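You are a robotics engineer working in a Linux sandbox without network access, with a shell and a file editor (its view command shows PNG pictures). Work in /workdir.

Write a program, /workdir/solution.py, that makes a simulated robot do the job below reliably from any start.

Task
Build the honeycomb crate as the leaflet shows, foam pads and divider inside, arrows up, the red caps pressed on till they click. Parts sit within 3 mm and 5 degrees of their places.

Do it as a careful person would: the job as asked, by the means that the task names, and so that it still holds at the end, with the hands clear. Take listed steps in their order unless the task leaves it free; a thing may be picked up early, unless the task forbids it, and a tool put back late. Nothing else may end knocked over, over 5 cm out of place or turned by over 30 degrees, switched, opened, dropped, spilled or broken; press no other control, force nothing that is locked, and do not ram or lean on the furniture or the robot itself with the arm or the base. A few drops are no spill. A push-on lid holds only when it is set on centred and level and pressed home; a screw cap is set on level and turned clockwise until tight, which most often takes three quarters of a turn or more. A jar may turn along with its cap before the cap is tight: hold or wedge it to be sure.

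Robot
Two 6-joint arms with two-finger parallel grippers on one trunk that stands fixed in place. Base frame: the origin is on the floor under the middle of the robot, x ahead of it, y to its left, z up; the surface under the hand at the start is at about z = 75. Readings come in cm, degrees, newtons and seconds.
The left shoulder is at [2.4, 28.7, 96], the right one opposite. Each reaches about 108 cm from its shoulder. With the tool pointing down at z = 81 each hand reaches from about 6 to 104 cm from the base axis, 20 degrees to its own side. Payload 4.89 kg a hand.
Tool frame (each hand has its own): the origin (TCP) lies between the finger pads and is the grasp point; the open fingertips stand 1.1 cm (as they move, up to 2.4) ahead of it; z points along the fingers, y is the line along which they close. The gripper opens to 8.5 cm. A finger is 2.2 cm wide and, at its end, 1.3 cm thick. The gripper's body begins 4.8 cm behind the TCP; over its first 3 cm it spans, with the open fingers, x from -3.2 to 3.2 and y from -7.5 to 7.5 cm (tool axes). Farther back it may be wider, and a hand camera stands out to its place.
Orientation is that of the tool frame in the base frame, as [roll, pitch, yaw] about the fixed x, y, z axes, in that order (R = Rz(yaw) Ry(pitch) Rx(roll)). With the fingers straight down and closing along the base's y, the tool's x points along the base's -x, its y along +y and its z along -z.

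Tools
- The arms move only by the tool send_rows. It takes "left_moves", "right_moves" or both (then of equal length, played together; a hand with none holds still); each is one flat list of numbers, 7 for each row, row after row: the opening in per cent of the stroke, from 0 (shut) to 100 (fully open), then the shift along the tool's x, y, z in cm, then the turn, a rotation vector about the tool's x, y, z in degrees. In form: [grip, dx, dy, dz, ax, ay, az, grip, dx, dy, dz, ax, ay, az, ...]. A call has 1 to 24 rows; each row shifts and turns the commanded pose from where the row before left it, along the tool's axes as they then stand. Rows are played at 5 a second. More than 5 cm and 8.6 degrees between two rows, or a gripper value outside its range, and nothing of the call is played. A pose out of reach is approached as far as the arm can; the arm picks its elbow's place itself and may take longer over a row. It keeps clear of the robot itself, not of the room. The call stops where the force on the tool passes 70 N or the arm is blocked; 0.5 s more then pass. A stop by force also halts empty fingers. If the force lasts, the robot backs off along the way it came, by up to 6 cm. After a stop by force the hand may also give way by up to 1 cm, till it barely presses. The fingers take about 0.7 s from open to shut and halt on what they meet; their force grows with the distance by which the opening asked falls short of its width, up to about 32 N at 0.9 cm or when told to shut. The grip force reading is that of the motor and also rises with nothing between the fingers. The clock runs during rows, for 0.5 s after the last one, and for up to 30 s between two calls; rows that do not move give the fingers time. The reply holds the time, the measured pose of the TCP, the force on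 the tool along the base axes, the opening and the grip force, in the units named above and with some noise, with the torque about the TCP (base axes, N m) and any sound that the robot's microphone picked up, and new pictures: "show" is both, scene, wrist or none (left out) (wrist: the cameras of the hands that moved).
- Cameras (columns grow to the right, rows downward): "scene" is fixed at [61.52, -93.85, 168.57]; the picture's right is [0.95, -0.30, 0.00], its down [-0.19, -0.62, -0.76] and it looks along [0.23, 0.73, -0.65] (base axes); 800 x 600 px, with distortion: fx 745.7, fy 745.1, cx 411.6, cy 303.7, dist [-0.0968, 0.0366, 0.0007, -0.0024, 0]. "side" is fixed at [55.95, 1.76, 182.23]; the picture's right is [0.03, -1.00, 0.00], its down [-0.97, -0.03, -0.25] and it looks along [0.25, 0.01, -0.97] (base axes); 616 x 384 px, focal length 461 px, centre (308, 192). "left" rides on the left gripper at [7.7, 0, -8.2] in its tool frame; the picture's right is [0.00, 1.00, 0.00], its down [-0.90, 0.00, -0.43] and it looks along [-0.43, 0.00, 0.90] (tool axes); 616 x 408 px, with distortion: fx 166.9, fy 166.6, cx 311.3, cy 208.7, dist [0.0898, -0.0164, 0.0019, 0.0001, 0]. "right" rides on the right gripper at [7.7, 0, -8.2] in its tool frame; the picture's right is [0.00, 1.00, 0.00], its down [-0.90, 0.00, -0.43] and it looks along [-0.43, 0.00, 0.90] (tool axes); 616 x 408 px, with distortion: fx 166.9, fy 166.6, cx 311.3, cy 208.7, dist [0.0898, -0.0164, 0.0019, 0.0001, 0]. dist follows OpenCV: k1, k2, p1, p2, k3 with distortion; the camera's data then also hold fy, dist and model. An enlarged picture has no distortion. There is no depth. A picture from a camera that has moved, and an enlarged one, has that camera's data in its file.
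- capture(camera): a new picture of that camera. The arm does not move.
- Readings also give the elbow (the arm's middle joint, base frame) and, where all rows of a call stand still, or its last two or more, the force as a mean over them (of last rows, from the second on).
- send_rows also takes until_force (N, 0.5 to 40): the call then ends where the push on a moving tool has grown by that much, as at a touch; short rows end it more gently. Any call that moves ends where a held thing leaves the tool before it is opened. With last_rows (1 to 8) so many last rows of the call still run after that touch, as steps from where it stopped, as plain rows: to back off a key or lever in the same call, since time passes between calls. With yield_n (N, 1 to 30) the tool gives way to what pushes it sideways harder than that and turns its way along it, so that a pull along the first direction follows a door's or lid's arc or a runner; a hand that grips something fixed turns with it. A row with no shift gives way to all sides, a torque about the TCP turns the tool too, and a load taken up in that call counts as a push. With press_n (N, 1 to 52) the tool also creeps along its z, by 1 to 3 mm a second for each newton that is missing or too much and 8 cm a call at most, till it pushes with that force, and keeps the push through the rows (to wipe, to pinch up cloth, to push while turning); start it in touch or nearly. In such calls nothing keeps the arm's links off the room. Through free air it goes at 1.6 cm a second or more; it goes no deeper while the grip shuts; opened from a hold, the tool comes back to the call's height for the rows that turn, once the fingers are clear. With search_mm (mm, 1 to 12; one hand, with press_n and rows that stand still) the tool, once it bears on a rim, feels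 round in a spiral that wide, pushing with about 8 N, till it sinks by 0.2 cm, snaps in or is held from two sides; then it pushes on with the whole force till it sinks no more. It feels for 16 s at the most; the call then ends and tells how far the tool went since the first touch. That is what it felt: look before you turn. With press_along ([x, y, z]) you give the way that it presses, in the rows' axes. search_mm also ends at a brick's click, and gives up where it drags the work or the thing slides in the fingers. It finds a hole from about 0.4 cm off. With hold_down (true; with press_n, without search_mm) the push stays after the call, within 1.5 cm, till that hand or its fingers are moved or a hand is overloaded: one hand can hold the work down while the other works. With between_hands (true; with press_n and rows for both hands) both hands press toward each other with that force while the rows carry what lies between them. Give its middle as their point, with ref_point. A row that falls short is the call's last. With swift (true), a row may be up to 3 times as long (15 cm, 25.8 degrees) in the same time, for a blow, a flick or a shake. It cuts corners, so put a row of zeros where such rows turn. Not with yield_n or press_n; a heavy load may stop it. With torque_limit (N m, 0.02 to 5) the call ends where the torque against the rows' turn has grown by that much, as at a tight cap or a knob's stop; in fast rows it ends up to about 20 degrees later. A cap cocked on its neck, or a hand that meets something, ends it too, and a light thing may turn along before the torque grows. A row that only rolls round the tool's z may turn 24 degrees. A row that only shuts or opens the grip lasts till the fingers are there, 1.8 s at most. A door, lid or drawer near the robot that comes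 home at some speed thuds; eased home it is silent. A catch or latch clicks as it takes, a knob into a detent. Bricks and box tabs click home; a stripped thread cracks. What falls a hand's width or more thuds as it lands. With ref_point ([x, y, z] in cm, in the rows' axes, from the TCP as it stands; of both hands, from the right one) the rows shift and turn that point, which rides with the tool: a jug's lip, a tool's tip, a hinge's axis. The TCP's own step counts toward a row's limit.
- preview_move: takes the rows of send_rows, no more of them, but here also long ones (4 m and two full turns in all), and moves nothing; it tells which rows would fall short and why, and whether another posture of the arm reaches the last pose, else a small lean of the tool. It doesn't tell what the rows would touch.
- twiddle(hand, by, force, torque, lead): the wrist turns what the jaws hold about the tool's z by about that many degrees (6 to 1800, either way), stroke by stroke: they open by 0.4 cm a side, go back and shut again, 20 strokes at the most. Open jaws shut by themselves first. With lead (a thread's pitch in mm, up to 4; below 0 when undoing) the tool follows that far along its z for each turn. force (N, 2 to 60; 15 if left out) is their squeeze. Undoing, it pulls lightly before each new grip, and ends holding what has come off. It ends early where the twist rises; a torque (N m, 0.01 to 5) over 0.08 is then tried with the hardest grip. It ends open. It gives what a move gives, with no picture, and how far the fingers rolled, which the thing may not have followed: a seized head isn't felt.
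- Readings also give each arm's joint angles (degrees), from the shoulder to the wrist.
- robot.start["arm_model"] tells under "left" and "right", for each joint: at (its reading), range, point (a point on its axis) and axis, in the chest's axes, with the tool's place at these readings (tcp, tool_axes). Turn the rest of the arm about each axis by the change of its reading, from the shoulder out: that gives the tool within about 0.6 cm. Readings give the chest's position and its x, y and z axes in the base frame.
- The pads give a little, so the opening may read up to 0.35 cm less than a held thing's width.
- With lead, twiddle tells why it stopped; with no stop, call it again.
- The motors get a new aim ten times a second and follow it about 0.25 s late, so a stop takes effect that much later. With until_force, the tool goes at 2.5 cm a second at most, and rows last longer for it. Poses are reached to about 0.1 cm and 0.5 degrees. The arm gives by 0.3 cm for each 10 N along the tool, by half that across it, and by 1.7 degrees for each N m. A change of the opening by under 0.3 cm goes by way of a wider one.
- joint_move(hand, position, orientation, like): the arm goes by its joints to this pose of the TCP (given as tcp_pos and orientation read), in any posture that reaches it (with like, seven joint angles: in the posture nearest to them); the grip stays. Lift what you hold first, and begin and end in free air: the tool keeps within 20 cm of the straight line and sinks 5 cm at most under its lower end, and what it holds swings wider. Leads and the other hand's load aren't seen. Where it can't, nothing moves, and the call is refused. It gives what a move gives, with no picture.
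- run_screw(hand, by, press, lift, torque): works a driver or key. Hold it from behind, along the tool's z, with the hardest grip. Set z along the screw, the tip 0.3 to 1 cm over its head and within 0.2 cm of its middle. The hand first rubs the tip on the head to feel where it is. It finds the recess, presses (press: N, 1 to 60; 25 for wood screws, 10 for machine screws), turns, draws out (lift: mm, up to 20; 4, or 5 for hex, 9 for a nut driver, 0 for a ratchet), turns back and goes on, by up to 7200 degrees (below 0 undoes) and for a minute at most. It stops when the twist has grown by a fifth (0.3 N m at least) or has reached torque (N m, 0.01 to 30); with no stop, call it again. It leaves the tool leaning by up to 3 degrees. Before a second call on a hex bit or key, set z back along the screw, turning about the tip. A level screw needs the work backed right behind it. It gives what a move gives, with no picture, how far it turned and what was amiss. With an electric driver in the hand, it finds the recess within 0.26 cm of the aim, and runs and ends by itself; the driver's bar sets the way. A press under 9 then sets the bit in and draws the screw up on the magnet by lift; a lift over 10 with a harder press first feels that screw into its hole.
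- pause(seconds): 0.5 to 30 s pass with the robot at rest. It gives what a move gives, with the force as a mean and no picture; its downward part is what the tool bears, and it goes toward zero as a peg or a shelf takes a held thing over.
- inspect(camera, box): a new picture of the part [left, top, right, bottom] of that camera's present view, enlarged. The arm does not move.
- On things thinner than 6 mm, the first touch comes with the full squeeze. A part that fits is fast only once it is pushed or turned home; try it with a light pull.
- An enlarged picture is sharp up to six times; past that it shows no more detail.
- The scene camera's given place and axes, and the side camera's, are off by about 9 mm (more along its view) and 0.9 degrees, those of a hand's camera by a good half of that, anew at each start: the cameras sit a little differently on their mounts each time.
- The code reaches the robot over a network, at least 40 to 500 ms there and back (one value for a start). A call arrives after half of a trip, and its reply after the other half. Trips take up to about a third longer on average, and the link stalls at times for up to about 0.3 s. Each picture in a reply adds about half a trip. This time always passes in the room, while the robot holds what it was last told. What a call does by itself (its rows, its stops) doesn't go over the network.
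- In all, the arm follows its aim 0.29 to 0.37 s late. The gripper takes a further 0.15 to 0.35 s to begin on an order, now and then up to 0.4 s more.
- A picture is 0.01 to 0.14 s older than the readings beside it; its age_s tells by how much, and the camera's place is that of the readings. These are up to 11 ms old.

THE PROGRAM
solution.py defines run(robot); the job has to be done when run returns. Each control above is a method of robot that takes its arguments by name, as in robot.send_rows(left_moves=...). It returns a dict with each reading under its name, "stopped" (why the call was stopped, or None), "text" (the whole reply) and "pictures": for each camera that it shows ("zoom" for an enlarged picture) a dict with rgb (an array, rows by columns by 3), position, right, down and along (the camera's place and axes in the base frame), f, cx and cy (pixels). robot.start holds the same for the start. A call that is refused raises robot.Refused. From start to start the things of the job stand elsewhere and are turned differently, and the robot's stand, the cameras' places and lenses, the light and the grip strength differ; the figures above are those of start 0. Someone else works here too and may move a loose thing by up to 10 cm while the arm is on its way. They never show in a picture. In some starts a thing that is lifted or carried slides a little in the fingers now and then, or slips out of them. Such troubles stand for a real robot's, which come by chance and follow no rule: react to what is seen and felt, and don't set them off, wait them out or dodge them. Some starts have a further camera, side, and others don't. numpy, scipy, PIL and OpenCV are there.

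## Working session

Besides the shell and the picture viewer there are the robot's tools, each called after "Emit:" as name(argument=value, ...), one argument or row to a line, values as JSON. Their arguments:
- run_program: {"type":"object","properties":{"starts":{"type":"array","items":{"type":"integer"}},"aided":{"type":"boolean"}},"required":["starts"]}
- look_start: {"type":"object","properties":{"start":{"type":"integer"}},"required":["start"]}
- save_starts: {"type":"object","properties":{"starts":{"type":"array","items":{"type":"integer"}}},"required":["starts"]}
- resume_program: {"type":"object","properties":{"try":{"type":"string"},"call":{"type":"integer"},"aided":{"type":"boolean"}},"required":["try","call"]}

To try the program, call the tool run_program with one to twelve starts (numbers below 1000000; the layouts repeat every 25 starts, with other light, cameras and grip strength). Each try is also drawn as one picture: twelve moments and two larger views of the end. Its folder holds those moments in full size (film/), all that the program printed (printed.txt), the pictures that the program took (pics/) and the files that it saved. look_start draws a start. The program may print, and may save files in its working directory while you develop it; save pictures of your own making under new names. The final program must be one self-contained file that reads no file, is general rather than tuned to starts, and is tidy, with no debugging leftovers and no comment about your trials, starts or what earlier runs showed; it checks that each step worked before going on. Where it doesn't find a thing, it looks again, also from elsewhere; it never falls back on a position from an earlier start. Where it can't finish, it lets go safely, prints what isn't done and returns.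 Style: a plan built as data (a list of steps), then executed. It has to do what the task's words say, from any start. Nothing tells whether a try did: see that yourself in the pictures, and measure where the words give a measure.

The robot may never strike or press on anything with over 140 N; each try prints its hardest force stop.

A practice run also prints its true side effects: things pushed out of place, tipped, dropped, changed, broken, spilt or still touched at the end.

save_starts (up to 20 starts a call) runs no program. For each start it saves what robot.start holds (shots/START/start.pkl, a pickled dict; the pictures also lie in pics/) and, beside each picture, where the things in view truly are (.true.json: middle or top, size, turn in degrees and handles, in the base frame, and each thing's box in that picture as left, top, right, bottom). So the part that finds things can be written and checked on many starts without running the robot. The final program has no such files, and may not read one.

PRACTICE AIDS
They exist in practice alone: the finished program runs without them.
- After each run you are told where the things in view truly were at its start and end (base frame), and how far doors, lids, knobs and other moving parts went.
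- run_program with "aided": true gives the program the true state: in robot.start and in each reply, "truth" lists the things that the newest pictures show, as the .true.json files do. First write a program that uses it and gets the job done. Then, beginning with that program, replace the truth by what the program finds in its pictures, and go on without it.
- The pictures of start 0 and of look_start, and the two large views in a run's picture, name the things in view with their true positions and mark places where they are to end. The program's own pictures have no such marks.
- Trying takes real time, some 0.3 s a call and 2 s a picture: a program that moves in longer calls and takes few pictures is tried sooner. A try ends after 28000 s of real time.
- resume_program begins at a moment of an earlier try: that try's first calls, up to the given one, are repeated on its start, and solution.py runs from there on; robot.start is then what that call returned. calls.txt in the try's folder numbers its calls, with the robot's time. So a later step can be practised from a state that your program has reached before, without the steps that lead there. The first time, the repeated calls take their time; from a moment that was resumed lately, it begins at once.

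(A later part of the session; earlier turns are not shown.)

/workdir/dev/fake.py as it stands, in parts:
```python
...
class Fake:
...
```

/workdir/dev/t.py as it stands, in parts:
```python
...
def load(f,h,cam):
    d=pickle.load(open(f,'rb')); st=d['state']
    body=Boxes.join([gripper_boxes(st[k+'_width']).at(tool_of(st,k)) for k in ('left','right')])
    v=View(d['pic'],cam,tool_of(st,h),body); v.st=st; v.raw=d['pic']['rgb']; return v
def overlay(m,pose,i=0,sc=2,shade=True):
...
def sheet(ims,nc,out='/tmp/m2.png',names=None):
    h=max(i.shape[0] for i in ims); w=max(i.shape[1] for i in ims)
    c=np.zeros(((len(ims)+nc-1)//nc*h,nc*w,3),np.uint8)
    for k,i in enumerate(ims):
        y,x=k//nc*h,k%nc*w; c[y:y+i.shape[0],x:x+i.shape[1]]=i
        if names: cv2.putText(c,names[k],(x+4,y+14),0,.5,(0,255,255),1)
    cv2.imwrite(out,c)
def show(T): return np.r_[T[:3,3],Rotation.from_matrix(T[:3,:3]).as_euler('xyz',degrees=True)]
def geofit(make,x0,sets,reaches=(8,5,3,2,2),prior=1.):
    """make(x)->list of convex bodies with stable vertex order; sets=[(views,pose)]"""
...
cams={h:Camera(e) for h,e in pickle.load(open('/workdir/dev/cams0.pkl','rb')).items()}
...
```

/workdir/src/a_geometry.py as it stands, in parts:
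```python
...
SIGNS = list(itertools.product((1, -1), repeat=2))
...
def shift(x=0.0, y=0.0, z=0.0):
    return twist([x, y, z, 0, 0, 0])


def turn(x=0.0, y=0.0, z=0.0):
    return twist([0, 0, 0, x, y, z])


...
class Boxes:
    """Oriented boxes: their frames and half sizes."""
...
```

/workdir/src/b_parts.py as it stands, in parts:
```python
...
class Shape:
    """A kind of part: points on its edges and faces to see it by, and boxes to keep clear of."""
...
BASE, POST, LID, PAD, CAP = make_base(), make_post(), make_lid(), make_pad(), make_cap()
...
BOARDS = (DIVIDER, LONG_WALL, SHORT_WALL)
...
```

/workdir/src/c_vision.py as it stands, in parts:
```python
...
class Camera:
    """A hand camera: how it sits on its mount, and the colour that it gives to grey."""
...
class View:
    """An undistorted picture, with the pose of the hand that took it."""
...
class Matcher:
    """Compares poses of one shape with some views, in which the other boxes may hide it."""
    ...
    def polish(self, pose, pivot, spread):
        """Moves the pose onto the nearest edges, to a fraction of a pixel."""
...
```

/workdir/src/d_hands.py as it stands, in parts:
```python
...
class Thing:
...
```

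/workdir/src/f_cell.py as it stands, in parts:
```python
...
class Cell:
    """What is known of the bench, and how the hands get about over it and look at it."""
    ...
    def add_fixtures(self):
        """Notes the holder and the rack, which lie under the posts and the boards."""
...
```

```bash
cd /workdir && grep -n "fit" runs/013_start0/log.txt | sed -n '13,200p' | awk '!/discover/ || /e=0\.[6-9]/' | cut -d: -f2- | cut -c4-150; echo; grep "discover post\|discover.*wall\|discover div" runs/013_start8/log.txt | cut -c4-150 | awk '/e=0\.[6-9]/'
```

```text
fit12 fit base v[9] [75.19  3.92 79.74  0.    0.   89.53] e=0.99 c=0.92 
fit13 fit base v[10] [75.2   4.03 79.79  0.    0.   89.52] e=0.95 c=0.92 
fit14 fit base v[11] [75.24  4.05 79.82  0.    0.   89.51] e=0.97 c=0.92 
fit15 fit base v[12] [75.29  3.9  79.81  0.    0.   89.55] e=0.97 c=0.92 
fit16 discover lid v[13, 14, 15] [75.19 37.68 75.01  0.    0.   91.53] e=0.94 c=0.97 err [-0.01 -0.02  0.06] tilt 0.0/0
fit17 discover lid v[13, 14, 15] [75.19 37.68 75.01  0.    0.   91.53] e=0.94 c=0.97 err [-0.01 -0.02  0.06] tilt 0.0/0
fit18 discover lid v[13, 14, 15] [75.19 37.68 75.01  0.    0.   91.53] e=0.94 c=0.97 err [-0.01 -0.02  0.06] tilt 0.0/0
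fit19 discover pad v[13, 14, 15] [89.   31.   75.01  0.    0.   90.43] e=0.95 c=0.77 err [-0.   -0.    0.01] tilt 0.0/0
fit20 discover pad v[13, 14, 15] [97.84 31.84 75.01  0.    0.   88.75] e=0.84 c=0.74 err [-0.06  0.04  0.01] tilt 0.0/0
fit21 discover pad v[13, 14, 15] [97.84 31.85 75.01  0.    0.   88.75] e=0.84 c=0.74 err [-0.06  0.05  0.01] tilt 0.0/0
fit22 discover pad v[13, 14, 15] [89.   28.8  75.01  0.    0.   90.61] e=0.75 c=0.77 err [-0.   -2.2   0.01] tilt 0.0/0
fit23 discover cap v[13, 14, 15] [91.2  17.89 75.01  0.    0.    0.  ] e=0.91 c=0.67 err [0.   0.09 0.01] tilt 0.0/0
fit28 discover cap v[16, 17, 18] [91.16 17.83 75.01  0.    0.    0.  ] e=0.92 c=0.95 err [-0.04  0.03  0.01] tilt 0.0/0
fit29 discover cap v[16, 17, 18] [91.75  8.06 75.01  0.    0.    0.  ] e=0.96 c=0.81 err [-0.05 -0.04  0.01] tilt 0.0/0
fit30 discover cap v[16, 17, 18] [93.   -4.82 75.01  0.    0.    0.  ] e=0.93 c=0.76 err [ 0.   -0.02  0.01] tilt 0.0/0
fit31 discover cap v[16, 17, 18] [91.01  1.12 75.01  0.    0.    0.  ] e=0.92 c=0.75 err [0.01 0.02 0.01] tilt 0.0/0
fit36 discover post v[19, 20, 21] [ 90.05 -15.48  75.81   0.     0.   -90.63] e=0.84 c=0.82 err [ 0.09 -0.04  0.06] tilt 0.0/0
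fit37 discover post v[19, 20, 21] [ 90.04 -25.56  75.81   0.     0.    89.29] e=0.82 c=0.81 err [-0.   -0.    0.06] tilt 0.0/0
fit38 discover post v[19, 20, 21] [ 90.1  -25.56  75.81   0.     0.   179.07] e=0.79 c=0.79 err [ 0.04 -1.1   0.06] tilt 0.0/0
fit39 discover post v[19, 20, 21] [ 90.04 -25.56  75.81   0.     0.    -0.72] e=0.78 c=0.81 err [ 1.1  -0.02  0.06] tilt 0.0/0
fit40 discover post v[19, 20, 21] [ 91.16 -31.81  75.81   0.     0.    16.47] e=0.73 c=0.81 err [ 2.03 -0.13  0.06] tilt 0.0/0
fit41 discover post v[19, 20, 21] [ 90.39 -31.69  75.81   0.     0.    95.24] e=0.72 c=0.81 err [ 0.29 -0.19  0.06] tilt 0.0/0
fit42 discover long wall v[19, 20, 21] [ 79.59 -24.56  75.81   0.     0.    90.32] e=0.91 c=0.82 err [-0.01 -0.06 -0.01] tilt 0.0/0
fit43 discover long wall v[19, 20, 21] [ 76.3  -24.49  75.81   0.     0.    90.16] e=0.86 c=0.90 err [-0.    0.01 -0.01] tilt 0.0/0
fit44 discover long wall v[19, 20, 21] [ 79.58 -29.17  75.81   0.     0.    89.54] e=0.78 c=0.76 err [-0.02 -4.67 -0.01] tilt 0.0/0
fit45 discover long wall v[19, 20, 21] [ 77.93 -24.34  75.81   0.     0.   100.55] e=0.71 c=0.86 err [ 1.63  0.16 -0.01] tilt 0.0/0
fit46 discover long wall v[19, 20, 21] [ 74.72 -23.99  75.81   0.     0.   100.92] e=0.65 c=0.89 err [-1.58  0.51 -0.01] tilt 0.0/0
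fit47 discover long wall v[19, 20, 21] [ 77.87 -24.57  75.81   0.     0.    79.03] e=0.67 c=0.73 err [ 1.57 -0.07 -0.01] tilt 0.0/0
fit48 discover short wall v[19, 20, 21] [ 66.4  -24.51  75.81   0.     0.    90.05] e=0.79 c=0.94 err [ 0.   -0.01 -0.01] tilt 0.0/0
fit49 discover short wall v[19, 20, 21] [ 79.63 -23.43  75.81   0.     0.    89.62] e=0.89 c=0.75 err [ 9.93  1.07 -0.01] tilt 0.0/0
fit50 discover short wall v[19, 20, 21] [ 78.79 -24.08  75.81   0.     0.    78.34] e=0.71 c=0.90 err [ 9.09  0.42 -0.01] tilt 0.0/0
fit51 discover short wall v[19, 20, 21] [ 76.33 -27.81  75.81   0.     0.    89.99] e=0.76 c=0.74 err [ 6.63 -3.31 -0.01] tilt 0.0/0
fit52 discover short wall v[19, 20, 21] [ 77.04 -23.32  75.81   0.     0.    89.92] e=0.64 c=0.92 err [ 7.34  1.18 -0.01] tilt 0.0/0
fit53 discover short wall v[19, 20, 21] [ 77.04 -23.28  75.81   0.     0.    89.9 ] e=0.63 c=0.89 err [ 7.34  1.22 -0.01] tilt 0.0/0
fit54 discover divider v[19, 20, 21] [ 87.4  -29.42  75.81   0.     0.   170.29] e=0.65 c=0.96 err [14.4  -4.92  0.06] tilt 0.0/0
fit55 discover divider v[19, 20, 21] [ 85.43 -29.09  75.81   0.     0.   170.14] e=0.62 c=0.95 err [12.43 -4.59  0.06] tilt 0.0/0
fit56 discover divider v[19, 20, 21] [ 90.99 -30.05  75.81   0.     0.   170.12] e=0.62 c=0.87 err [17.99 -5.55  0.06] tilt 0.0/0
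fit60 discover post v[25, 26, 27] [ 89.98 -20.51  75.81   0.     0.   -89.53] e=0.76 c=0.79 err [ 0.03 -1.06  0.06] tilt 0.0/0
fit61 discover post v[25, 26, 27] [ 89.62 -25.47  75.81   0.     0.    88.56] e=0.68 c=0.87 err [-0.42  0.1   0.06] tilt 0.0/0
fit63 discover post v[25, 26, 27] [ 89.77 -22.4   75.81   0.     0.    -2.1 ] e=0.68 c=0.73 err [-0.16 -1.87  0.06] tilt 0.0/0
fit64 discover post v[25, 26, 27] [ 89.86 -22.42  75.81   0.     0.   178.25] e=0.66 c=0.74 err [-0.21  2.05  0.06] tilt 0.0/0
fit65 discover short wall v[25, 26, 27] [ 77.34 -21.07  75.81   0.     0.    99.46] e=0.75 c=0.88 err [ 7.64  3.43 -0.01] tilt 0.0/0
fit66 discover short wall v[25, 26, 27] [ 79.63 -21.19  75.81   0.     0.    90.09] e=0.89 c=0.60 err [ 9.93  3.31 -0.01] tilt 0.0/0
fit67 discover short wall v[25, 26, 27] [ 78.89 -21.05  75.81   0.     0.    82.96] e=0.75 c=0.67 err [ 9.19  3.45 -0.01] tilt 0.0/0
fit72 discover post v[31, 32, 33] [ 89.33 -31.25  75.81   0.     0.    49.09] e=0.75 c=0.94 err [-0.23  0.52  0.06] tilt 0.0/0
fit73 discover post v[31, 32, 33] [ 89.48 -31.25  75.81   0.     0.   -46.98] e=0.74 c=0.86 err [ 0.76 -0.28  0.06] tilt 0.0/0
fit74 discover post v[31, 32, 33] [ 89.47 -30.4   75.81   0.     0.   163.81] e=0.65 c=0.91 err [-0.71  0.22  0.06] tilt 0.0/0
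fit75 discover post v[31, 32, 33] [ 89.24 -31.04  75.81   0.     0.   -91.35] e=0.61 c=0.90 err [ 0.28 -0.6   0.06] tilt 0.0/0
fit76 discover short wall v[31, 32, 33] [ 69.68 -24.53  75.81   0.     0.    90.24] e=0.95 c=0.97 err [-0.02 -0.03 -0.01] tilt 0.0/0
fit77 discover short wall v[31, 32, 33] [ 69.65 -22.14  75.81   0.     0.    90.96] e=0.79 c=0.93 err [-0.05  2.36 -0.01] tilt 0.0/0
fit78 discover short wall v[31, 32, 33] [ 68.97 -24.57  75.81   0.     0.    97.45] e=0.74 c=0.96 err [-0.73 -0.07 -0.01] tilt 0.0/0
fit79 discover short wall v[31, 32, 33] [ 69.22 -24.2   75.81   0.     0.   101.81] e=0.72 c=0.94 err [-0.48  0.3  -0.01] tilt 0.0/0
fit80 discover divider v[31, 32, 33] [ 73.08 -24.57  75.81   0.     0.    89.9 ] e=0.95 c=0.90 err [ 0.08 -0.07  0.06] tilt 0.0/0
fit81 discover divider v[31, 32, 33] [ 73.09 -23.11  75.81   0.     0.    90.29] e=0.85 c=0.89 err [0.09 1.39 0.06] tilt 0.0/0
fit82 discover divider v[31, 32, 33] [ 73.1  -26.63  75.81   0.     0.    90.19] e=0.79 c=0.93 err [ 0.1  -2.13  0.06] tilt 0.0/0
fit83 discover divider v[31, 32, 33] [ 73.09 -28.38  75.81   0.     0.    89.98] e=0.72 c=0.96 err [ 0.09 -3.88  0.06] tilt 0.0/0
fit84 fit pad v[34] [89.07 30.97 75.01  0.    0.   90.12] e=0.73 c=0.85 err [ 0.07 -0.03  0.01] tilt 0.0/0
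fit85 fit pad v[35, 36, 37] [89.14 31.02 74.93 -5.36  0.21 89.98] e=0.96 c=0.76 err [ 0.04  0.03 -0.07] tilt 5.4/0
fit86 fit pad v[35, 36, 37] [89.14 31.02 74.93 -5.43  0.21 89.98] e=0.96 c=0.76 err [ 0.04  0.03 -0.08] tilt 5.4/0
fit87 discover pad v[35, 36, 37] [89.   31.02 75.01  0.    0.   89.93] e=0.91 c=0.75 err [0.   0.02 0.01] tilt 0.0/0
fit88 discover pad v[35, 36, 37] [89.   30.4  75.01  0.    0.   90.05] e=0.76 c=0.78 err [ 0.   -0.6   0.01] tilt 0.0/0
fit89 discover pad v[35, 36, 37] [89.02 29.02 75.01  0.    0.   90.45] e=0.66 c=0.73 err [ 0.02 -1.98  0.01] tilt 0.0/0
fit90 discover pad v[35, 36, 37] [98.66 31.78 75.01  0.    0.   81.05] e=0.64 c=0.72 err [ 0.76 -0.02  0.01] tilt 0.0/0
fit91 discover pad v[35, 36, 37] [100.81  22.89  75.01   0.     0.   105.86] e=0.61 c=0.69 err [ 2.91 -8.91  0.01] tilt 0.0/0
fit93 fit pad v[38] [89.14 30.96 74.93 -5.36  0.21 90.  ] e=0.93 c=0.89 err [ 0.05 -0.03 -0.07] tilt 5.4/0
fit94 fit base v[39, 40] [75.18  4.   80.31  0.    0.   90.  ] e=0.78 c=0.78 
fit95 fit pad v[39, 40] [78.96  3.92 84.41  4.58  0.31 90.11] e=0.94 c=0.69 err [ 0.04 -0.07  0.01] tilt 4.6/5
fit96 fit pad v[39, 40] [78.96  3.92 84.41  4.59  0.31 90.11] e=0.94 c=0.69 err [ 0.04 -0.07  0.01] tilt 4.6/5
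fit97 fit pad v[41, 42] [79.04  4.06 80.17 -4.6   0.67 90.07] e=0.90 c=0.68 err [ 0.06 -0.03 -0.13] tilt 4.6/0
fit98 fit pad v[41, 42] [79.04  4.06 80.17 -4.58  0.67 90.08] e=0.89 c=0.68 err [ 0.06 -0.03 -0.13] tilt 4.6/0
fit99 fit pad v[43] [97.89 31.76 75.01  0.    0.   89.  ] e=0.86 c=0.79 err [-0.01 -0.04  0.01] tilt 0.0/0
fit100 fit base v[44, 45] [75.21  3.99 80.31  0.    0.   90.04] e=0.72 c=0.71 
fit101 fit pad v[44, 45] [71.57  3.96 84.38 -2.4   0.85 89.89] e=0.94 c=0.64 err [ 0.13 -0.03 -0.12] tilt 2.5/1
fit102 fit pad v[44, 45] [71.58  3.96 84.38 -2.43  0.85 89.89] e=0.94 c=0.64 err [ 0.13 -0.03 -0.12] tilt 2.6/1
fit103 fit pad v[46, 47] [71.83  4.32 80.12 -8.69  0.16 90.18] e=0.76 c=0.59 err [ 0.08  0.22 -0.19] tilt 8.7/0
fit104 fit pad v[46, 47] [71.58  4.28 80.36 -1.33  1.93 89.18] e=0.73 c=0.58 err [-0.04  0.21  0.06] tilt 2.3/0
fit105 fit pad v[48] [71.83  4.33 80.12 -8.69  0.16 90.06] e=0.83 c=0.89 err [ 0.08  0.24 -0.19] tilt 8.7/0
fit106 fit base v[49, 50] [75.09  4.08 80.31  0.    0.   90.06] e=0.77 c=0.68 
fit107 fit pad v[49, 50] [71.24  3.82 84.16  6.01 -0.89 90.4 ] e=0.96 c=0.68 err [ 0.05  0.01 -0.05] tilt 6.1/8
fit108 fit pad v[49, 50] [71.24  3.83 84.16  6.01 -0.89 90.4 ] e=0.96 c=0.68 err [ 0.05  0.01 -0.05] tilt 6.1/8
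fit109 fit pad v[51, 52] [71.45  4.15 80.27 -1.88 -0.36 90.13] e=0.83 c=0.72 err [ 0.02  0.05 -0.03] tilt 1.9/0
fit110 fit pad v[51, 52] [71.45  4.15 80.27 -2.02 -0.36 90.13] e=0.83 c=0.72 err [ 0.02  0.05 -0.04] tilt 2.0/0
fit111 fit cap v[53] [91.27 17.85 75.01  0.    0.    0.  ] e=0.83 c=0.80 err [0.07 0.05 0.01] tilt 0.0/0
fit112 fit cap v[54] [88.96 42.07 75.01  0.    0.    0.  ] e=0.83 c=0.68 err [ 0.06 -0.03  0.01] tilt 0.0/0
fit113 fit cap v[55] [91.81  8.12 75.01  0.    0.    0.  ] e=0.71 c=0.83 err [0.01 0.02 0.01] tilt 0.0/0

fit39 discover short wall v[16, 17, 18] [75.87 -8.15 75.78  0.    0.   15.02] e=0.64 c=0.84 err [ 6.17 16.35 -0.04] tilt 0.0/0
fit40 discover short wall v[16, 17, 18] [75.87 -8.15 75.78  0.    0.   15.03] e=0.64 c=0.84 err [ 6.17 16.35 -0.04] tilt 0.0/0
fit46 discover post v[19, 20, 21] [ 89.98 -30.48  75.78   0.     0.   178.75] e=0.87 c=0.81 err [-0.08 -0.02  0.03] tilt 0.0/0
fit47 discover post v[19, 20, 21] [ 90.01 -25.52  75.78   0.     0.    89.21] e=0.83 c=0.84 err [-0.04  0.04  0.03] tilt 0.0/0
fit48 discover post v[19, 20, 21] [ 89.97 -30.48  75.78   0.     0.    88.26] e=0.82 c=0.78 err [-0.07  1.09  0.03] tilt 0.0/0
fit49 discover post v[19, 20, 21] [  89.98  -30.48   75.78    0.      0.   -102.61] e=0.68 c=0.90 err [ 0.9  -0.14  0.03] tilt 0.0/0
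fit50 discover post v[19, 20, 21] [ 89.97 -30.47  75.78   0.     0.    -2.27] e=0.72 c=0.82 err [1.04 1.06 0.03] tilt 0.0/0
fit51 discover post v[19, 20, 21] [  90.15  -25.05   75.78    0.      0.   -169.72] e=0.62 c=0.97 err [ 0.21 -0.69  0.03] tilt 0.0/0
fit52 discover long wall v[19, 20, 21] [ 76.31 -24.38  75.78   0.     0.    89.7 ] e=0.90 c=0.97 err [ 0.01  0.12 -0.04] tilt 0.0/0
fit53 discover long wall v[19, 20, 21] [ 79.59 -24.44  75.78   0.     0.    89.85] e=0.87 c=0.96 err [-0.01  0.06 -0.04] tilt 0.0/0
fit54 discover long wall v[19, 20, 21] [ 77.92 -24.43  75.78   0.     0.    79.18] e=0.70 c=0.96 err [ 1.62  0.07 -0.04] tilt 0.0/0
fit55 discover long wall v[19, 20, 21] [ 77.92 -24.42  75.78   0.     0.    79.17] e=0.70 c=0.96 err [ 1.62  0.08 -0.04] tilt 0.0/0
fit56 discover long wall v[19, 20, 21] [ 77.95 -24.54  75.78   0.     0.   100.17] e=0.66 c=0.96 err [ 1.65 -0.04 -0.04] tilt 0.0/0
fit57 discover long wall v[19, 20, 21] [ 74.51 -24.43  75.78   0.     0.   100.58] e=0.65 c=0.92 err [-1.79  0.07 -0.04] tilt 0.0/0
fit58 discover short wall v[19, 20, 21] [ 66.44 -24.47  75.78   0.     0.    89.75] e=0.86 c=0.90 err [ 0.04  0.03 -0.04] tilt 0.0/0
fit59 discover short wall v[19, 20, 21] [ 69.76 -24.39  75.78   0.     0.    90.15] e=0.89 c=0.83 err [ 0.06  0.11 -0.04] tilt 0.0/0
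fit60 discover short wall v[19, 20, 21] [ 74.8  -25.77  75.78   0.     0.    96.37] e=0.68 c=0.93 err [ 5.1  -1.27 -0.04] tilt 0.0/0
fit61 discover short wall v[19, 20, 21] [ 74.79 -25.79  75.78   0.     0.    96.33] e=0.67 c=0.93 err [ 5.09 -1.29 -0.04] tilt 0.0/0
fit62 discover short wall v[19, 20, 21] [ 75.21 -27.86  75.78   0.     0.   102.29] e=0.66 c=0.93 err [ 5.51 -3.36 -0.04] tilt 0.0/0
fit63 discover divider v[19, 20, 21] [ 73.11 -24.45  75.78   0.     0.    89.8 ] e=0.94 c=0.69 err [0.11 0.05 0.03] tilt 0.0/0
fit64 discover divider v[19, 20, 21] [ 73.1  -23.5   75.78   0.     0.    89.9 ] e=0.84 c=0.82 err [0.1  1.   0.03] tilt 0.0/0
fit65 discover divider v[19, 20, 21] [ 73.1  -25.61  75.78   0.     0.    89.85] e=0.79 c=0.88 err [ 0.1  -1.11  0.03] tilt 0.0/0
fit66 discover divider v[19, 20, 21] [ 73.42 -24.77  75.78   0.     0.    93.59] e=0.72 c=0.69 err [ 0.42 -0.27  0.03] tilt 0.0/0
fit68 discover post v[22, 23, 24] [ 91.3   12.89  75.78   0.     0.   -96.59] e=0.62 c=0.10 err [ 1.28 28.28  0.03] tilt 0.0/0
fit70 discover post v[25, 26, 27] [ 89.99 -20.48  75.78   0.     0.    -0.05] e=0.79 c=0.91 err [0.04 0.07 0.03] tilt 0.0/0
fit71 discover post v[25, 26, 27] [ 89.98 -20.45  75.78   0.     0.   -94.18] e=0.69 c=0.89 err [-0.02 -1.04  0.03] tilt 0.0/0
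fit78 discover post v[31, 32, 33] [ 90.01 -25.55  75.78   0.     0.    90.13] e=0.92 c=0.88 err [-0.04 -0.    0.03] tilt 0.0/0
fit81 discover post v[34, 35, 36] [  89.5   -30.81   75.78    0.      0.   -172.26] e=0.65 c=0.88 err [-0.48 -0.43  0.03] tilt 0.0/0
fit82 discover post v[34, 35, 36] [  89.49  -30.83   75.78    0.      0.   -172.93] e=0.63 c=0.88 err [-0.49 -0.44  0.03] tilt 0.0/0
fit83 discover post v[34, 35, 36] [ 89.71 -31.03  75.78   0.     0.   176.31] e=0.63 c=0.87 err [-0.38 -0.54  0.03] tilt 0.0/0
```

```bash
cd /workdir && cat > dev/rec.py <<'EOF'
exec(open('/workdir/dev/t.py').read()); exec(open('/workdir/dev/fake.py').read())
SN={s.name:s for s in (BASE,POST,LID,PAD,CAP,*BOARDS)}
class Rec:
    def __init__(s,d):
        s.d='/workdir/runs/'+d; s.r=pickle.load(open(s.d+'/rec.pkl','rb')); s.c={}
        s.cams={h:Camera(e,b) for h,(e,b) in s.r['cams'].items()}
        s.base=s.r['base']
    def v(s,i):
        if i not in s.c:
            d=s.r['views'][i]; pic=dict(d['pic'],rgb=cv2.imread(f'{s.d}/v{i}.png')[:,:,::-1])
            s.c[i]=View(pic,s.cams[d['side']],d['tool'],Boxes(*d['body'])); t=d['truth'] or []
            s.c[i].truth=t['things'] if isinstance(t,dict) else t
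        return s.c[i]
    def m(s,k):
        f=s.r['fits'][k]; return Matcher(SN[f['shape']],[s.v(i) for i in f['views']],[Boxes(*b) for b in f['others']]),f
    def showfit(s,ks,sc=1,nc=2):
        ims=[];names=[]
        for k in ks:
            m,f=s.m(k)
            for i in range(len(m.views)): ims.append(overlay(m,f['result'],i,sc)); names.append(f"fit{k} v{f['views'][i]}")
        sheet(ims,nc,names=names)
    def showviews(s,ids,nc=3,sc=1):
        sheet([cv2.resize(cv2.imread(f'{s.d}/v{i}.png'),None,fx=sc,fy=sc) for i in ids],nc,names=[f'v{i}' for i in ids])
EOF
cat > /tmp/a.py <<'EOF'
exec(open('/workdir/dev/rec.py').read())
R=Rec('013_start0'); R.showviews([19,20,21,25,26,27,31,32,33],3,.8)
print([R.r['views'][i]['pic']['f'] for i in (19,20,21)], R.v(19).size)
EOF
python3 /tmp/a.py
```

```text
[250.7, 253.9, 243.0] [616 411]
```

View /tmp/m2.png

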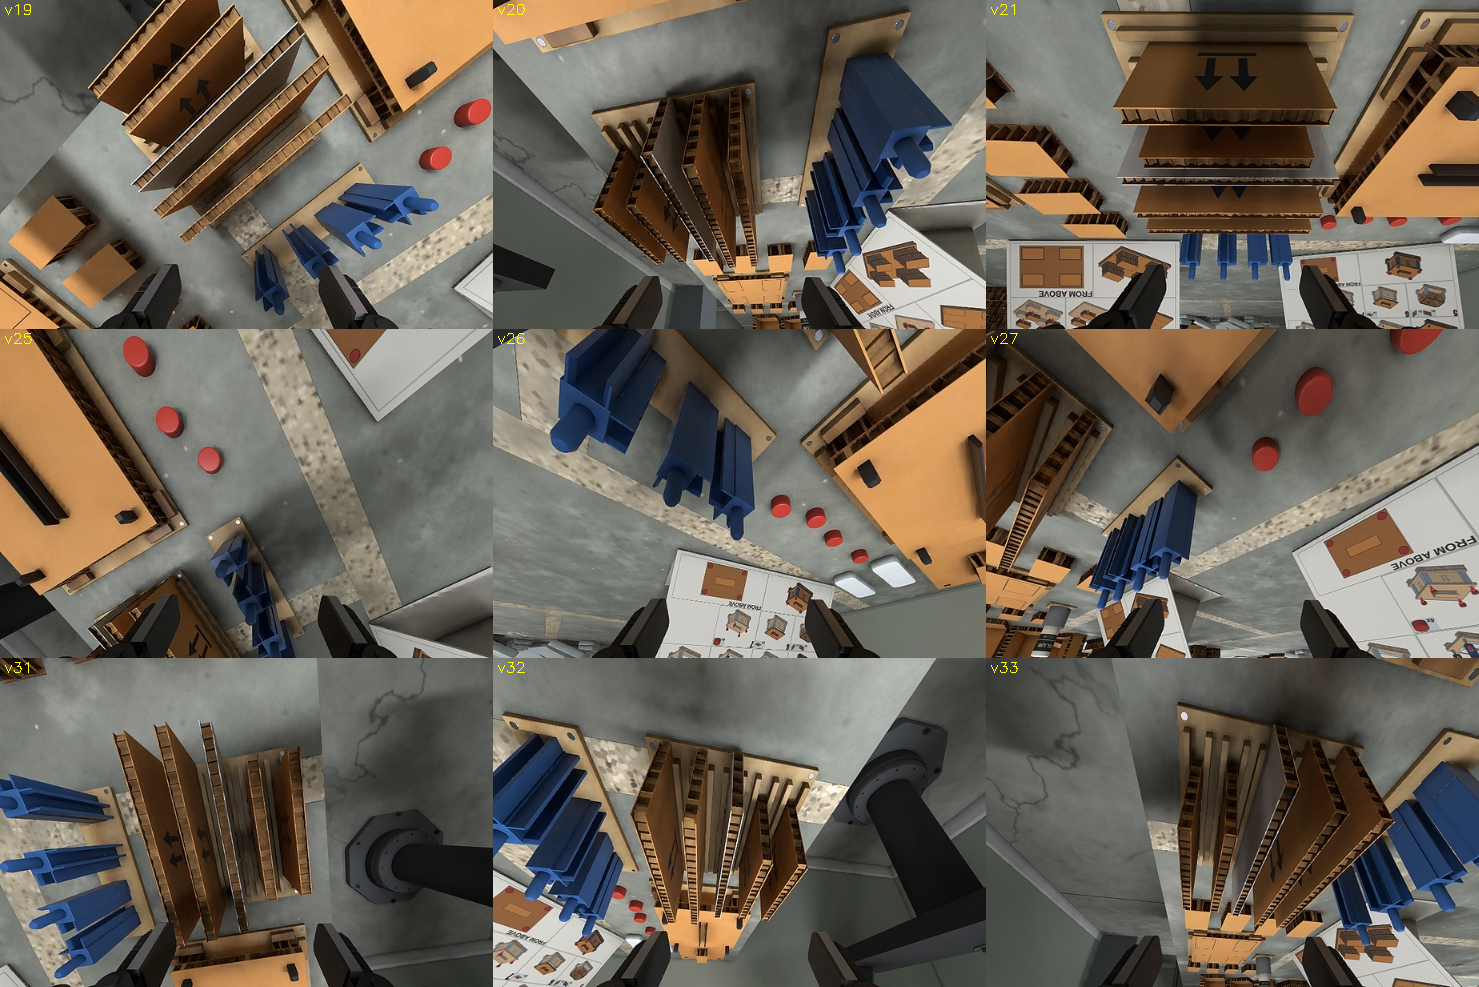

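```bash
cd /workdir && cat > /tmp/a.py <<'EOF'
exec(open('/workdir/dev/rec.py').read())
R=Rec('013_start0'); R.showfit([87,103,101,84,113],1,3)
r=Fake(0); c=Cell(r); c.base=Thing(BASE,R.base,R.base,'built'); c.things=[Thing(SN[n],p,h,st) for n,p,h,st in R.r['things']]; c.add_fixtures()
l=[x for x in open(R.d+'/log.txt') if 'rows=' in x]; print(l[-3:])
EOF
python3 /tmp/a.py
```

```text
['179 t=548.0 left rows=18  p=[91.79, 8.03, 81.42] o=[-179.9, 5.0, 165.1] w=4.57 F=[-0.3  0.5  0. ]  \n', '181 t=566.1 left rows=22  p=[51.83, 32.0, 107.94] o=[179.9, -0.2, -179.8] w=8.45 F=[ 0.3 -0.4  1.1]  \n', '182 t=569.8 right rows=13  p=[52.24, -32.13, 108.14] o=[179.9, -0.3, -180.0] w=8.53 F=[ 0.4 -0.6  0.4]  \n']
```

View /tmp/m2.png

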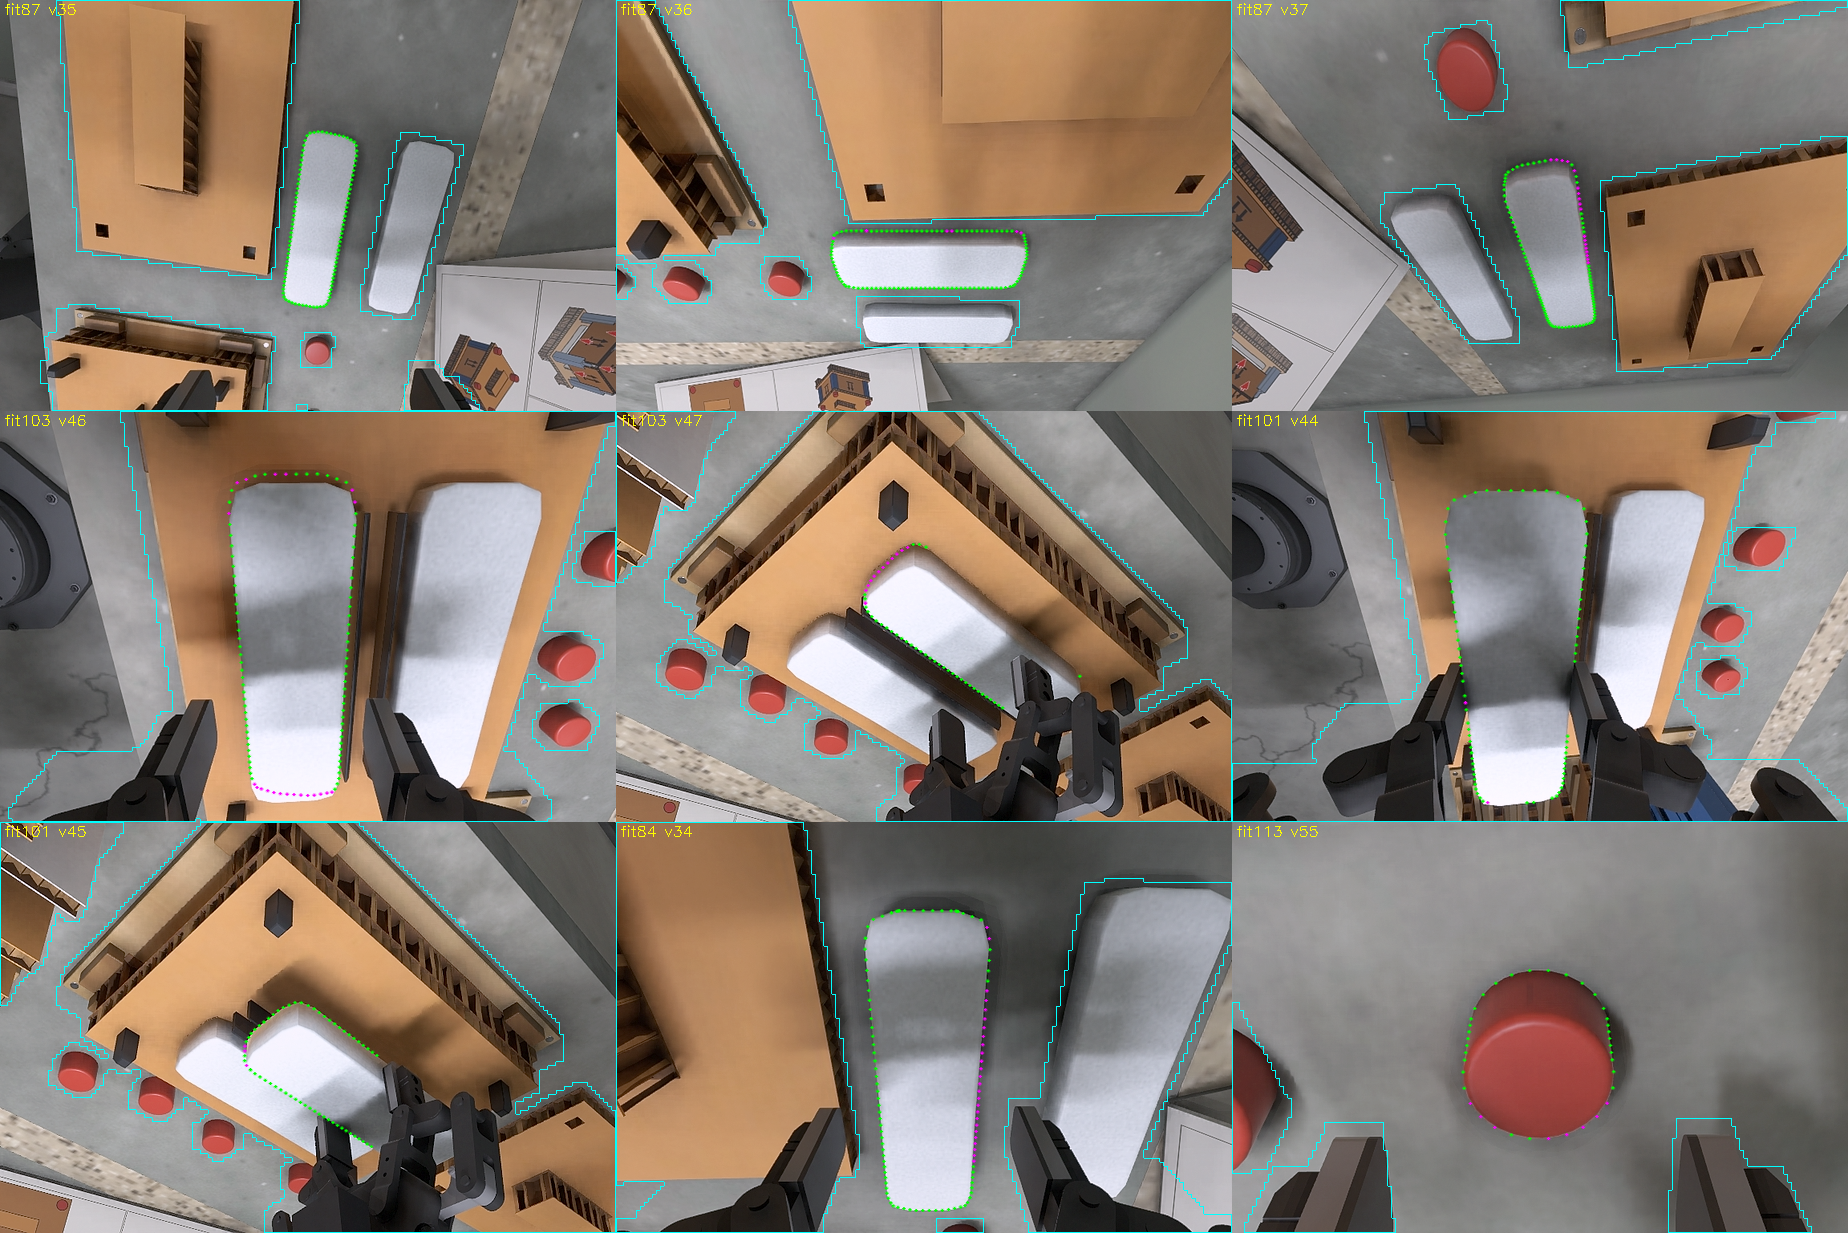

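```bash
cd /workdir && grep -v discover runs/013_start0/log.txt | awk '/fit93/,/fit104/' | cut -c1-140 | sed 's/ F=/ /; s/rows=/r/'
```

```text
   fit93 fit pad v[38] [89.14 30.96 74.93 -5.36  0.21 90.  ] e=0.93 c=0.89 err [ 0.05 -0.03 -0.07] tilt 5.4/0
95 t=385.6 left r1 6 p=[89.16, 30.93, 81.63] o=[-179.4, 0.1, 90.3] w=6.64 [ 0.1 -1.  -0.3]  
96 t=386.7 left r1 6 p=[88.99, 31.07, 81.5] o=[-179.4, 0.1, 90.3] w=6.64 [ 0.  -0.7  0.6]  
97 t=387.8 left r1 6 p=[89.07, 30.97, 81.52] o=[-179.4, 0.1, 90.3] w=6.64 [ 0.1 -0.1  0. ]  
98 t=390.0 left r6 6 p=[89.11, 31.0, 78.54] o=[-179.4, 0.1, 90.3] w=6.64 [-0.1  0.   0.3]  
99 t=391.1 left r1 6 p=[88.99, 31.03, 78.35] o=[-179.4, 0.1, 90.3] w=6.64 [ 0.4 -0.1 -0.1]  
100 t=392.2 left r1 6 p=[88.96, 30.91, 78.34] o=[-179.4, 0.1, 90.3] w=6.64 [ 0.3 -0.8 -0.9]  
101 t=393.4 left r1 6 p=[89.08, 30.98, 78.26] o=[-179.4, 0.1, 90.3] w=6.64 [-0.2  0.  -0.5]  
102 t=395.5 left r1  p=[89.07, 30.96, 78.27] o=[-179.4, 0.1, 90.1] w=4.79 [ 0.5 -0.1 -0.1]  
103 t=397.9 left r7 20 p=[89.19, 30.89, 81.48] o=[-179.4, 0.1, 90.1] w=4.79 [-0.5  1.1 -0.1]  
104 t=402.2 left r16  p=[79.24, 3.93, 87.7] o=[-173.9, 0.0, 90.1] w=4.79 [ 0.  -0.3  0.2]  
   fit94 fit base v[39, 40] [75.18  4.   80.31  0.    0.   90.  ] e=0.78 c=0.78 
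   fit95 fit pad v[39, 40] [78.96  3.92 84.41  4.58  0.31 90.11] e=0.94 c=0.69 err [ 0.04 -0.07  0.01] tilt 4.6/5
   fit96 fit pad v[39, 40] [78.96  3.92 84.41  4.59  0.31 90.11] e=0.94 c=0.69 err [ 0.04 -0.07  0.01] tilt 4.6/5
107 t=408.0 left r5 6 p=[78.85, 4.02, 85.66] o=[-178.5, -0.5, 90.2] w=4.79 [ 0.9 -0.1  0.1]  
108 t=409.5 left r3 6 p=[78.96, 4.04, 84.24] o=[-178.5, -0.5, 90.2] w=4.79 [ 0.2  0.5 -0.2]  
109 t=410.6 left r1 12 p=[78.97, 4.03, 84.14] o=[-178.5, -0.5, 90.2] w=4.79 [ 0.   0.1 -0.6]  
110 t=412.2 left r1  p=[78.97, 4.03, 84.14] o=[-178.5, -0.5, 90.2] w=5.48 [-0.2  0.1 -0.3]  
111 t=414.5 left r7 10 p=[78.97, 4.02, 87.31] o=[-178.5, -0.5, 90.2] w=5.48 [-0.1  0.1  0.1]  
   fit97 fit pad v[41, 42] [79.04  4.06 80.17 -4.6   0.67 90.07] e=0.90 c=0.68 err [ 0.06 -0.03 -0.13] tilt 4.6/0
   fit98 fit pad v[41, 42] [79.04  4.06 80.17 -4.58  0.67 90.08] e=0.89 c=0.68 err [ 0.06 -0.03 -0.13] tilt 4.6/0
114 t=422.4 left r17  p=[97.24, 31.82, 81.36] o=[174.2, -0.2, 88.6] w=6.58 [ 0.8 -0.8 -0.2]  
   fit99 fit pad v[43] [97.89 31.76 75.01  0.    0.   89.  ] e=0.86 c=0.79 err [-0.01 -0.04  0.01] tilt 0.0/0
116 t=424.5 left r1 6 p=[97.26, 31.82, 81.33] o=[174.2, -0.2, 89.1] w=6.58 [-1.  -0.9  1.2]  
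117 t=426.8 left r7 6 p=[97.62, 31.79, 78.31] o=[174.2, -0.2, 89.1] w=6.58 [-0.1  0.  -0.4]  
118 t=427.9 left r1 6 p=[97.72, 31.63, 77.92] o=[174.2, -0.2, 89.1] w=6.58 [ 0.   0.1 -0.9]  
119 t=429.1 left r1 6 p=[97.69, 31.86, 77.9] o=[174.2, -0.2, 89.1] w=6.58 [ 0.6  0.3 -0.3]  
120 t=430.2 left r1 6 p=[97.76, 31.7, 77.89] o=[174.2, -0.2, 89.1] w=6.58 [0.1 0.1 0. ]  
121 t=431.3 left r1 6 p=[97.56, 31.75, 77.85] o=[174.2, -0.2, 89.1] w=6.58 [ 0.2 -0.4 -0.1]  
122 t=432.5 left r1 6 p=[97.71, 31.83, 77.97] o=[174.2, -0.2, 89.1] w=6.58 [-0.8  0.4 -1.4]  
123 t=434.6 left r1  p=[97.76, 31.81, 77.96] o=[174.2, -0.2, 89.1] w=4.87 [-0.4  0.9  0.2]  
124 t=437.0 left r7 20 p=[97.37, 31.84, 81.1] o=[174.2, -0.2, 89.1] w=4.87 [ 0.8  0.3 -0.2]  
125 t=441.7 left r18  p=[71.3, 4.02, 87.42] o=[174.1, 0.1, 90.1] w=4.87 [-0.2  0.5  0.4]  
   fit100 fit base v[44, 45] [75.21  3.99 80.31  0.    0.   90.04] e=0.72 c=0.71 
   fit101 fit pad v[44, 45] [71.57  3.96 84.38 -2.4   0.85 89.89] e=0.94 c=0.64 err [ 0.13 -0.03 -0.12] tilt 2.5/1
   fit102 fit pad v[44, 45] [71.58  3.96 84.38 -2.43  0.85 89.89] e=0.94 c=0.64 err [ 0.13 -0.03 -0.12] tilt 2.6/1
128 t=447.3 left r5 6 p=[71.3, 3.9, 85.27] o=[176.5, -0.9, 90.1] w=4.87 [0.  0.9 0. ]  
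129 t=448.4 left r1 6 p=[71.37, 4.07, 85.37] o=[176.5, -0.9, 90.1] w=4.87 [ 0.   0.6 -0.5]  
130 t=449.5 left r1 6 p=[71.34, 3.99, 85.26] o=[176.5, -0.9, 90.1] w=4.87 [ 0.6  0.2 -0.7]  
131 t=450.6 left r1 6 p=[71.34, 4.05, 85.47] o=[176.5, -0.9, 90.1] w=4.87 [-0.6  0.4 -0.2]  
132 t=451.8 left r1 6 p=[71.31, 3.98, 85.36] o=[176.5, -0.9, 90.1] w=4.87 [ 0.4 -0.5 -0.3]  
133 t=453.3 left r3 6 p=[71.35, 3.95, 84.0] o=[176.5, -0.9, 90.1] w=4.87 [-0.4 -0.1 -0.4]  
134 t=454.4 left r1 12 p=[71.37, 4.03, 83.83] o=[176.4, -0.9, 90.1] w=4.87 [ 0.5 -0.2  0.7]  
135 t=455.9 left r1  p=[71.38, 4.03, 83.83] o=[176.4, -0.9, 90.1] w=5.57 [ 0.5 -0.1  0.2]  
136 t=458.3 left r7 10 p=[71.08, 4.04, 87.3] o=[176.4, -0.9, 90.1] w=5.57 [ 0.4 -0.6  0.4]  
   fit103 fit pad v[46, 47] [71.83  4.32 80.12 -8.69  0.16 90.18] e=0.76 c=0.59 err [ 0.08  0.22 -0.19] tilt 8.7/0
   fit104 fit pad v[46, 47] [71.58  4.28 80.36 -1.33  1.93 89.18] e=0.73 c=0.58 err [-0.04  0.21  0.06] tilt 2.3/0
```

```bash
cd /workdir && sed -n '117,122p' runs/013_start0/calls.txt | cut -c1-250; ls runs/013_start0 | head -8; ls dev; grep -n "aim\|noise" dev/lib1.py dev/lib0.py | head
```

```text
117 426.8 s send_rows
118 427.9 s send_rows
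119 429.1 s send_rows
120 430.2 s send_rows
121 431.3 s send_rows
122 432.5 s send_rows
calls.txt
film
film.png
log.txt
pics
printed.txt
rec.pkl
solution.py
build.sh
cams0.pkl
fake.py
kin.py
lib0.py
lib1.py
meas1.py
mech1.py
mech2.py
mont.py
rec.py
t.py
vis0.py
wrap.py
```

```bash
cd /workdir && cat > /tmp/a.py <<'EOF'
exec(open('/workdir/dev/rec.py').read())
R=Rec('013_start0'); R8=Rec('013_start8')
def mk(x):
    plan=[(x[0],x[1]),(x[2],x[3]),(x[4],x[5])]
    rings=[(x[6],0.0),(x[7],0.25),(0,0.7),(0.001,1.3),(x[8],1.75),(x[9],x[10])]
    body=[(i*(a-ins),j*(b-ins),z) for a,b in plan for ins,z in rings for i,j in SIGNS]
    s=Shape('pad','white',[body],[(-8,8,-2.4,2.4,0,2)],0.3); s.sharp[:]=False; return s
sets=[]
for RR,ids,p in ((R,[13,14,15,34,35,36,37,38],(89,31,75,90)),(R,[43,35,14],(97.9,31.8,75,89)),(R8,[13,14,15],(88.8,30.4,75,88)),(R,[41,42],(78.98,4.07,80.3,90)),(R,[46,47,48],(71.75,4.1,80.3,90)),(R,[51,52],(71.43,4.1,80.3,90))):
    pose=shift(*p[:3])@turn(z=p[3]); m=Matcher(PAD,[RR.v(i) for i in ids]); f=m.polish(pose,pose,(.3,.3,0,0,0,2)); print(show(f.pose),f.edges); sets.append((m.views,f.pose))
x=geofit(mk,[6.85,2.42,7.65,2.18,7.98,1.15,.25,.03,.03,.25,2.0],sets,reaches=(4,3,2,2),prior=3.)
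P=mk(x)
for views,pose in sets:
    f=Matcher(P,views).polish(pose,pose,(.3,.3,0,0,0,2)); g=Matcher(P,views).polish(pose,pose,(.3,.3,.3,5,3,2)); print(show(f.pose),round(f.edges,2),show(g.pose),round(g.edges,2))
sheet([overlay(Matcher(P,[R.v(i)]),p,0,1.5,False) for i,p in ((34,sets[0][1]),(46,sets[4][1]),(36,sets[0][1]),(47,sets[4][1]))],2)
EOF
python3 /tmp/a.py
```

```text
[89.004 30.984 75.     0.     0.    90.159] 0.9208381839348079
[97.856 31.771 75.     0.     0.    88.756] 0.891640866873065
[88.79  30.416 75.     0.     0.    87.715] 0.9214501510574018
[78.982  4.066 80.3    0.     0.    90.171] 0.751269035532995
[71.616  4.025 80.3    0.     0.    90.103] 0.815068493150685
[71.4    4.15  80.3    0.     0.    90.089] 0.8369565217391305
[ 6.844  2.392  7.677  2.104  7.976  1.236  0.086 -0.04   0.018  0.124  1.982] 2880 0.4
[6.878 2.418 7.709 2.148 8.011 1.312 0.128 0.028 0.048 0.107 1.937] 2898 0.37
[6.845 2.405 7.693 2.124 7.983 1.273 0.11  0.068 0.04  0.096 1.946] 2839 0.34
[6.822 2.4   7.686 2.125 7.979 1.251 0.105 0.064 0.034 0.088 1.943] 2797 0.34
[89.022 30.99  75.     0.     0.    90.089] 0.96 [89.036 30.986 75.    -0.659 -0.074 90.089] 0.96
[97.862 31.78  75.     0.     0.    88.906] 0.92 [97.871 31.782 75.022 -0.543  0.021 88.904] 0.93
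[88.803 30.416 75.     0.     0.    87.857] 0.94 [88.831 30.413 74.936 -0.924 -0.1   87.862] 0.93
[78.945  4.086 80.3    0.     0.    90.137] 0.83 [78.863  4.079 80.378  3.937 -0.236 90.213] 0.93
[71.606  4.049 80.3    0.     0.    90.082] 0.95 [71.593  4.051 80.334  0.447 -0.415 90.122] 0.93
[71.378  4.126 80.3    0.     0.    89.898] 0.96 [71.376  4.125 80.332 -0.233  0.072 89.907] 0.96
```

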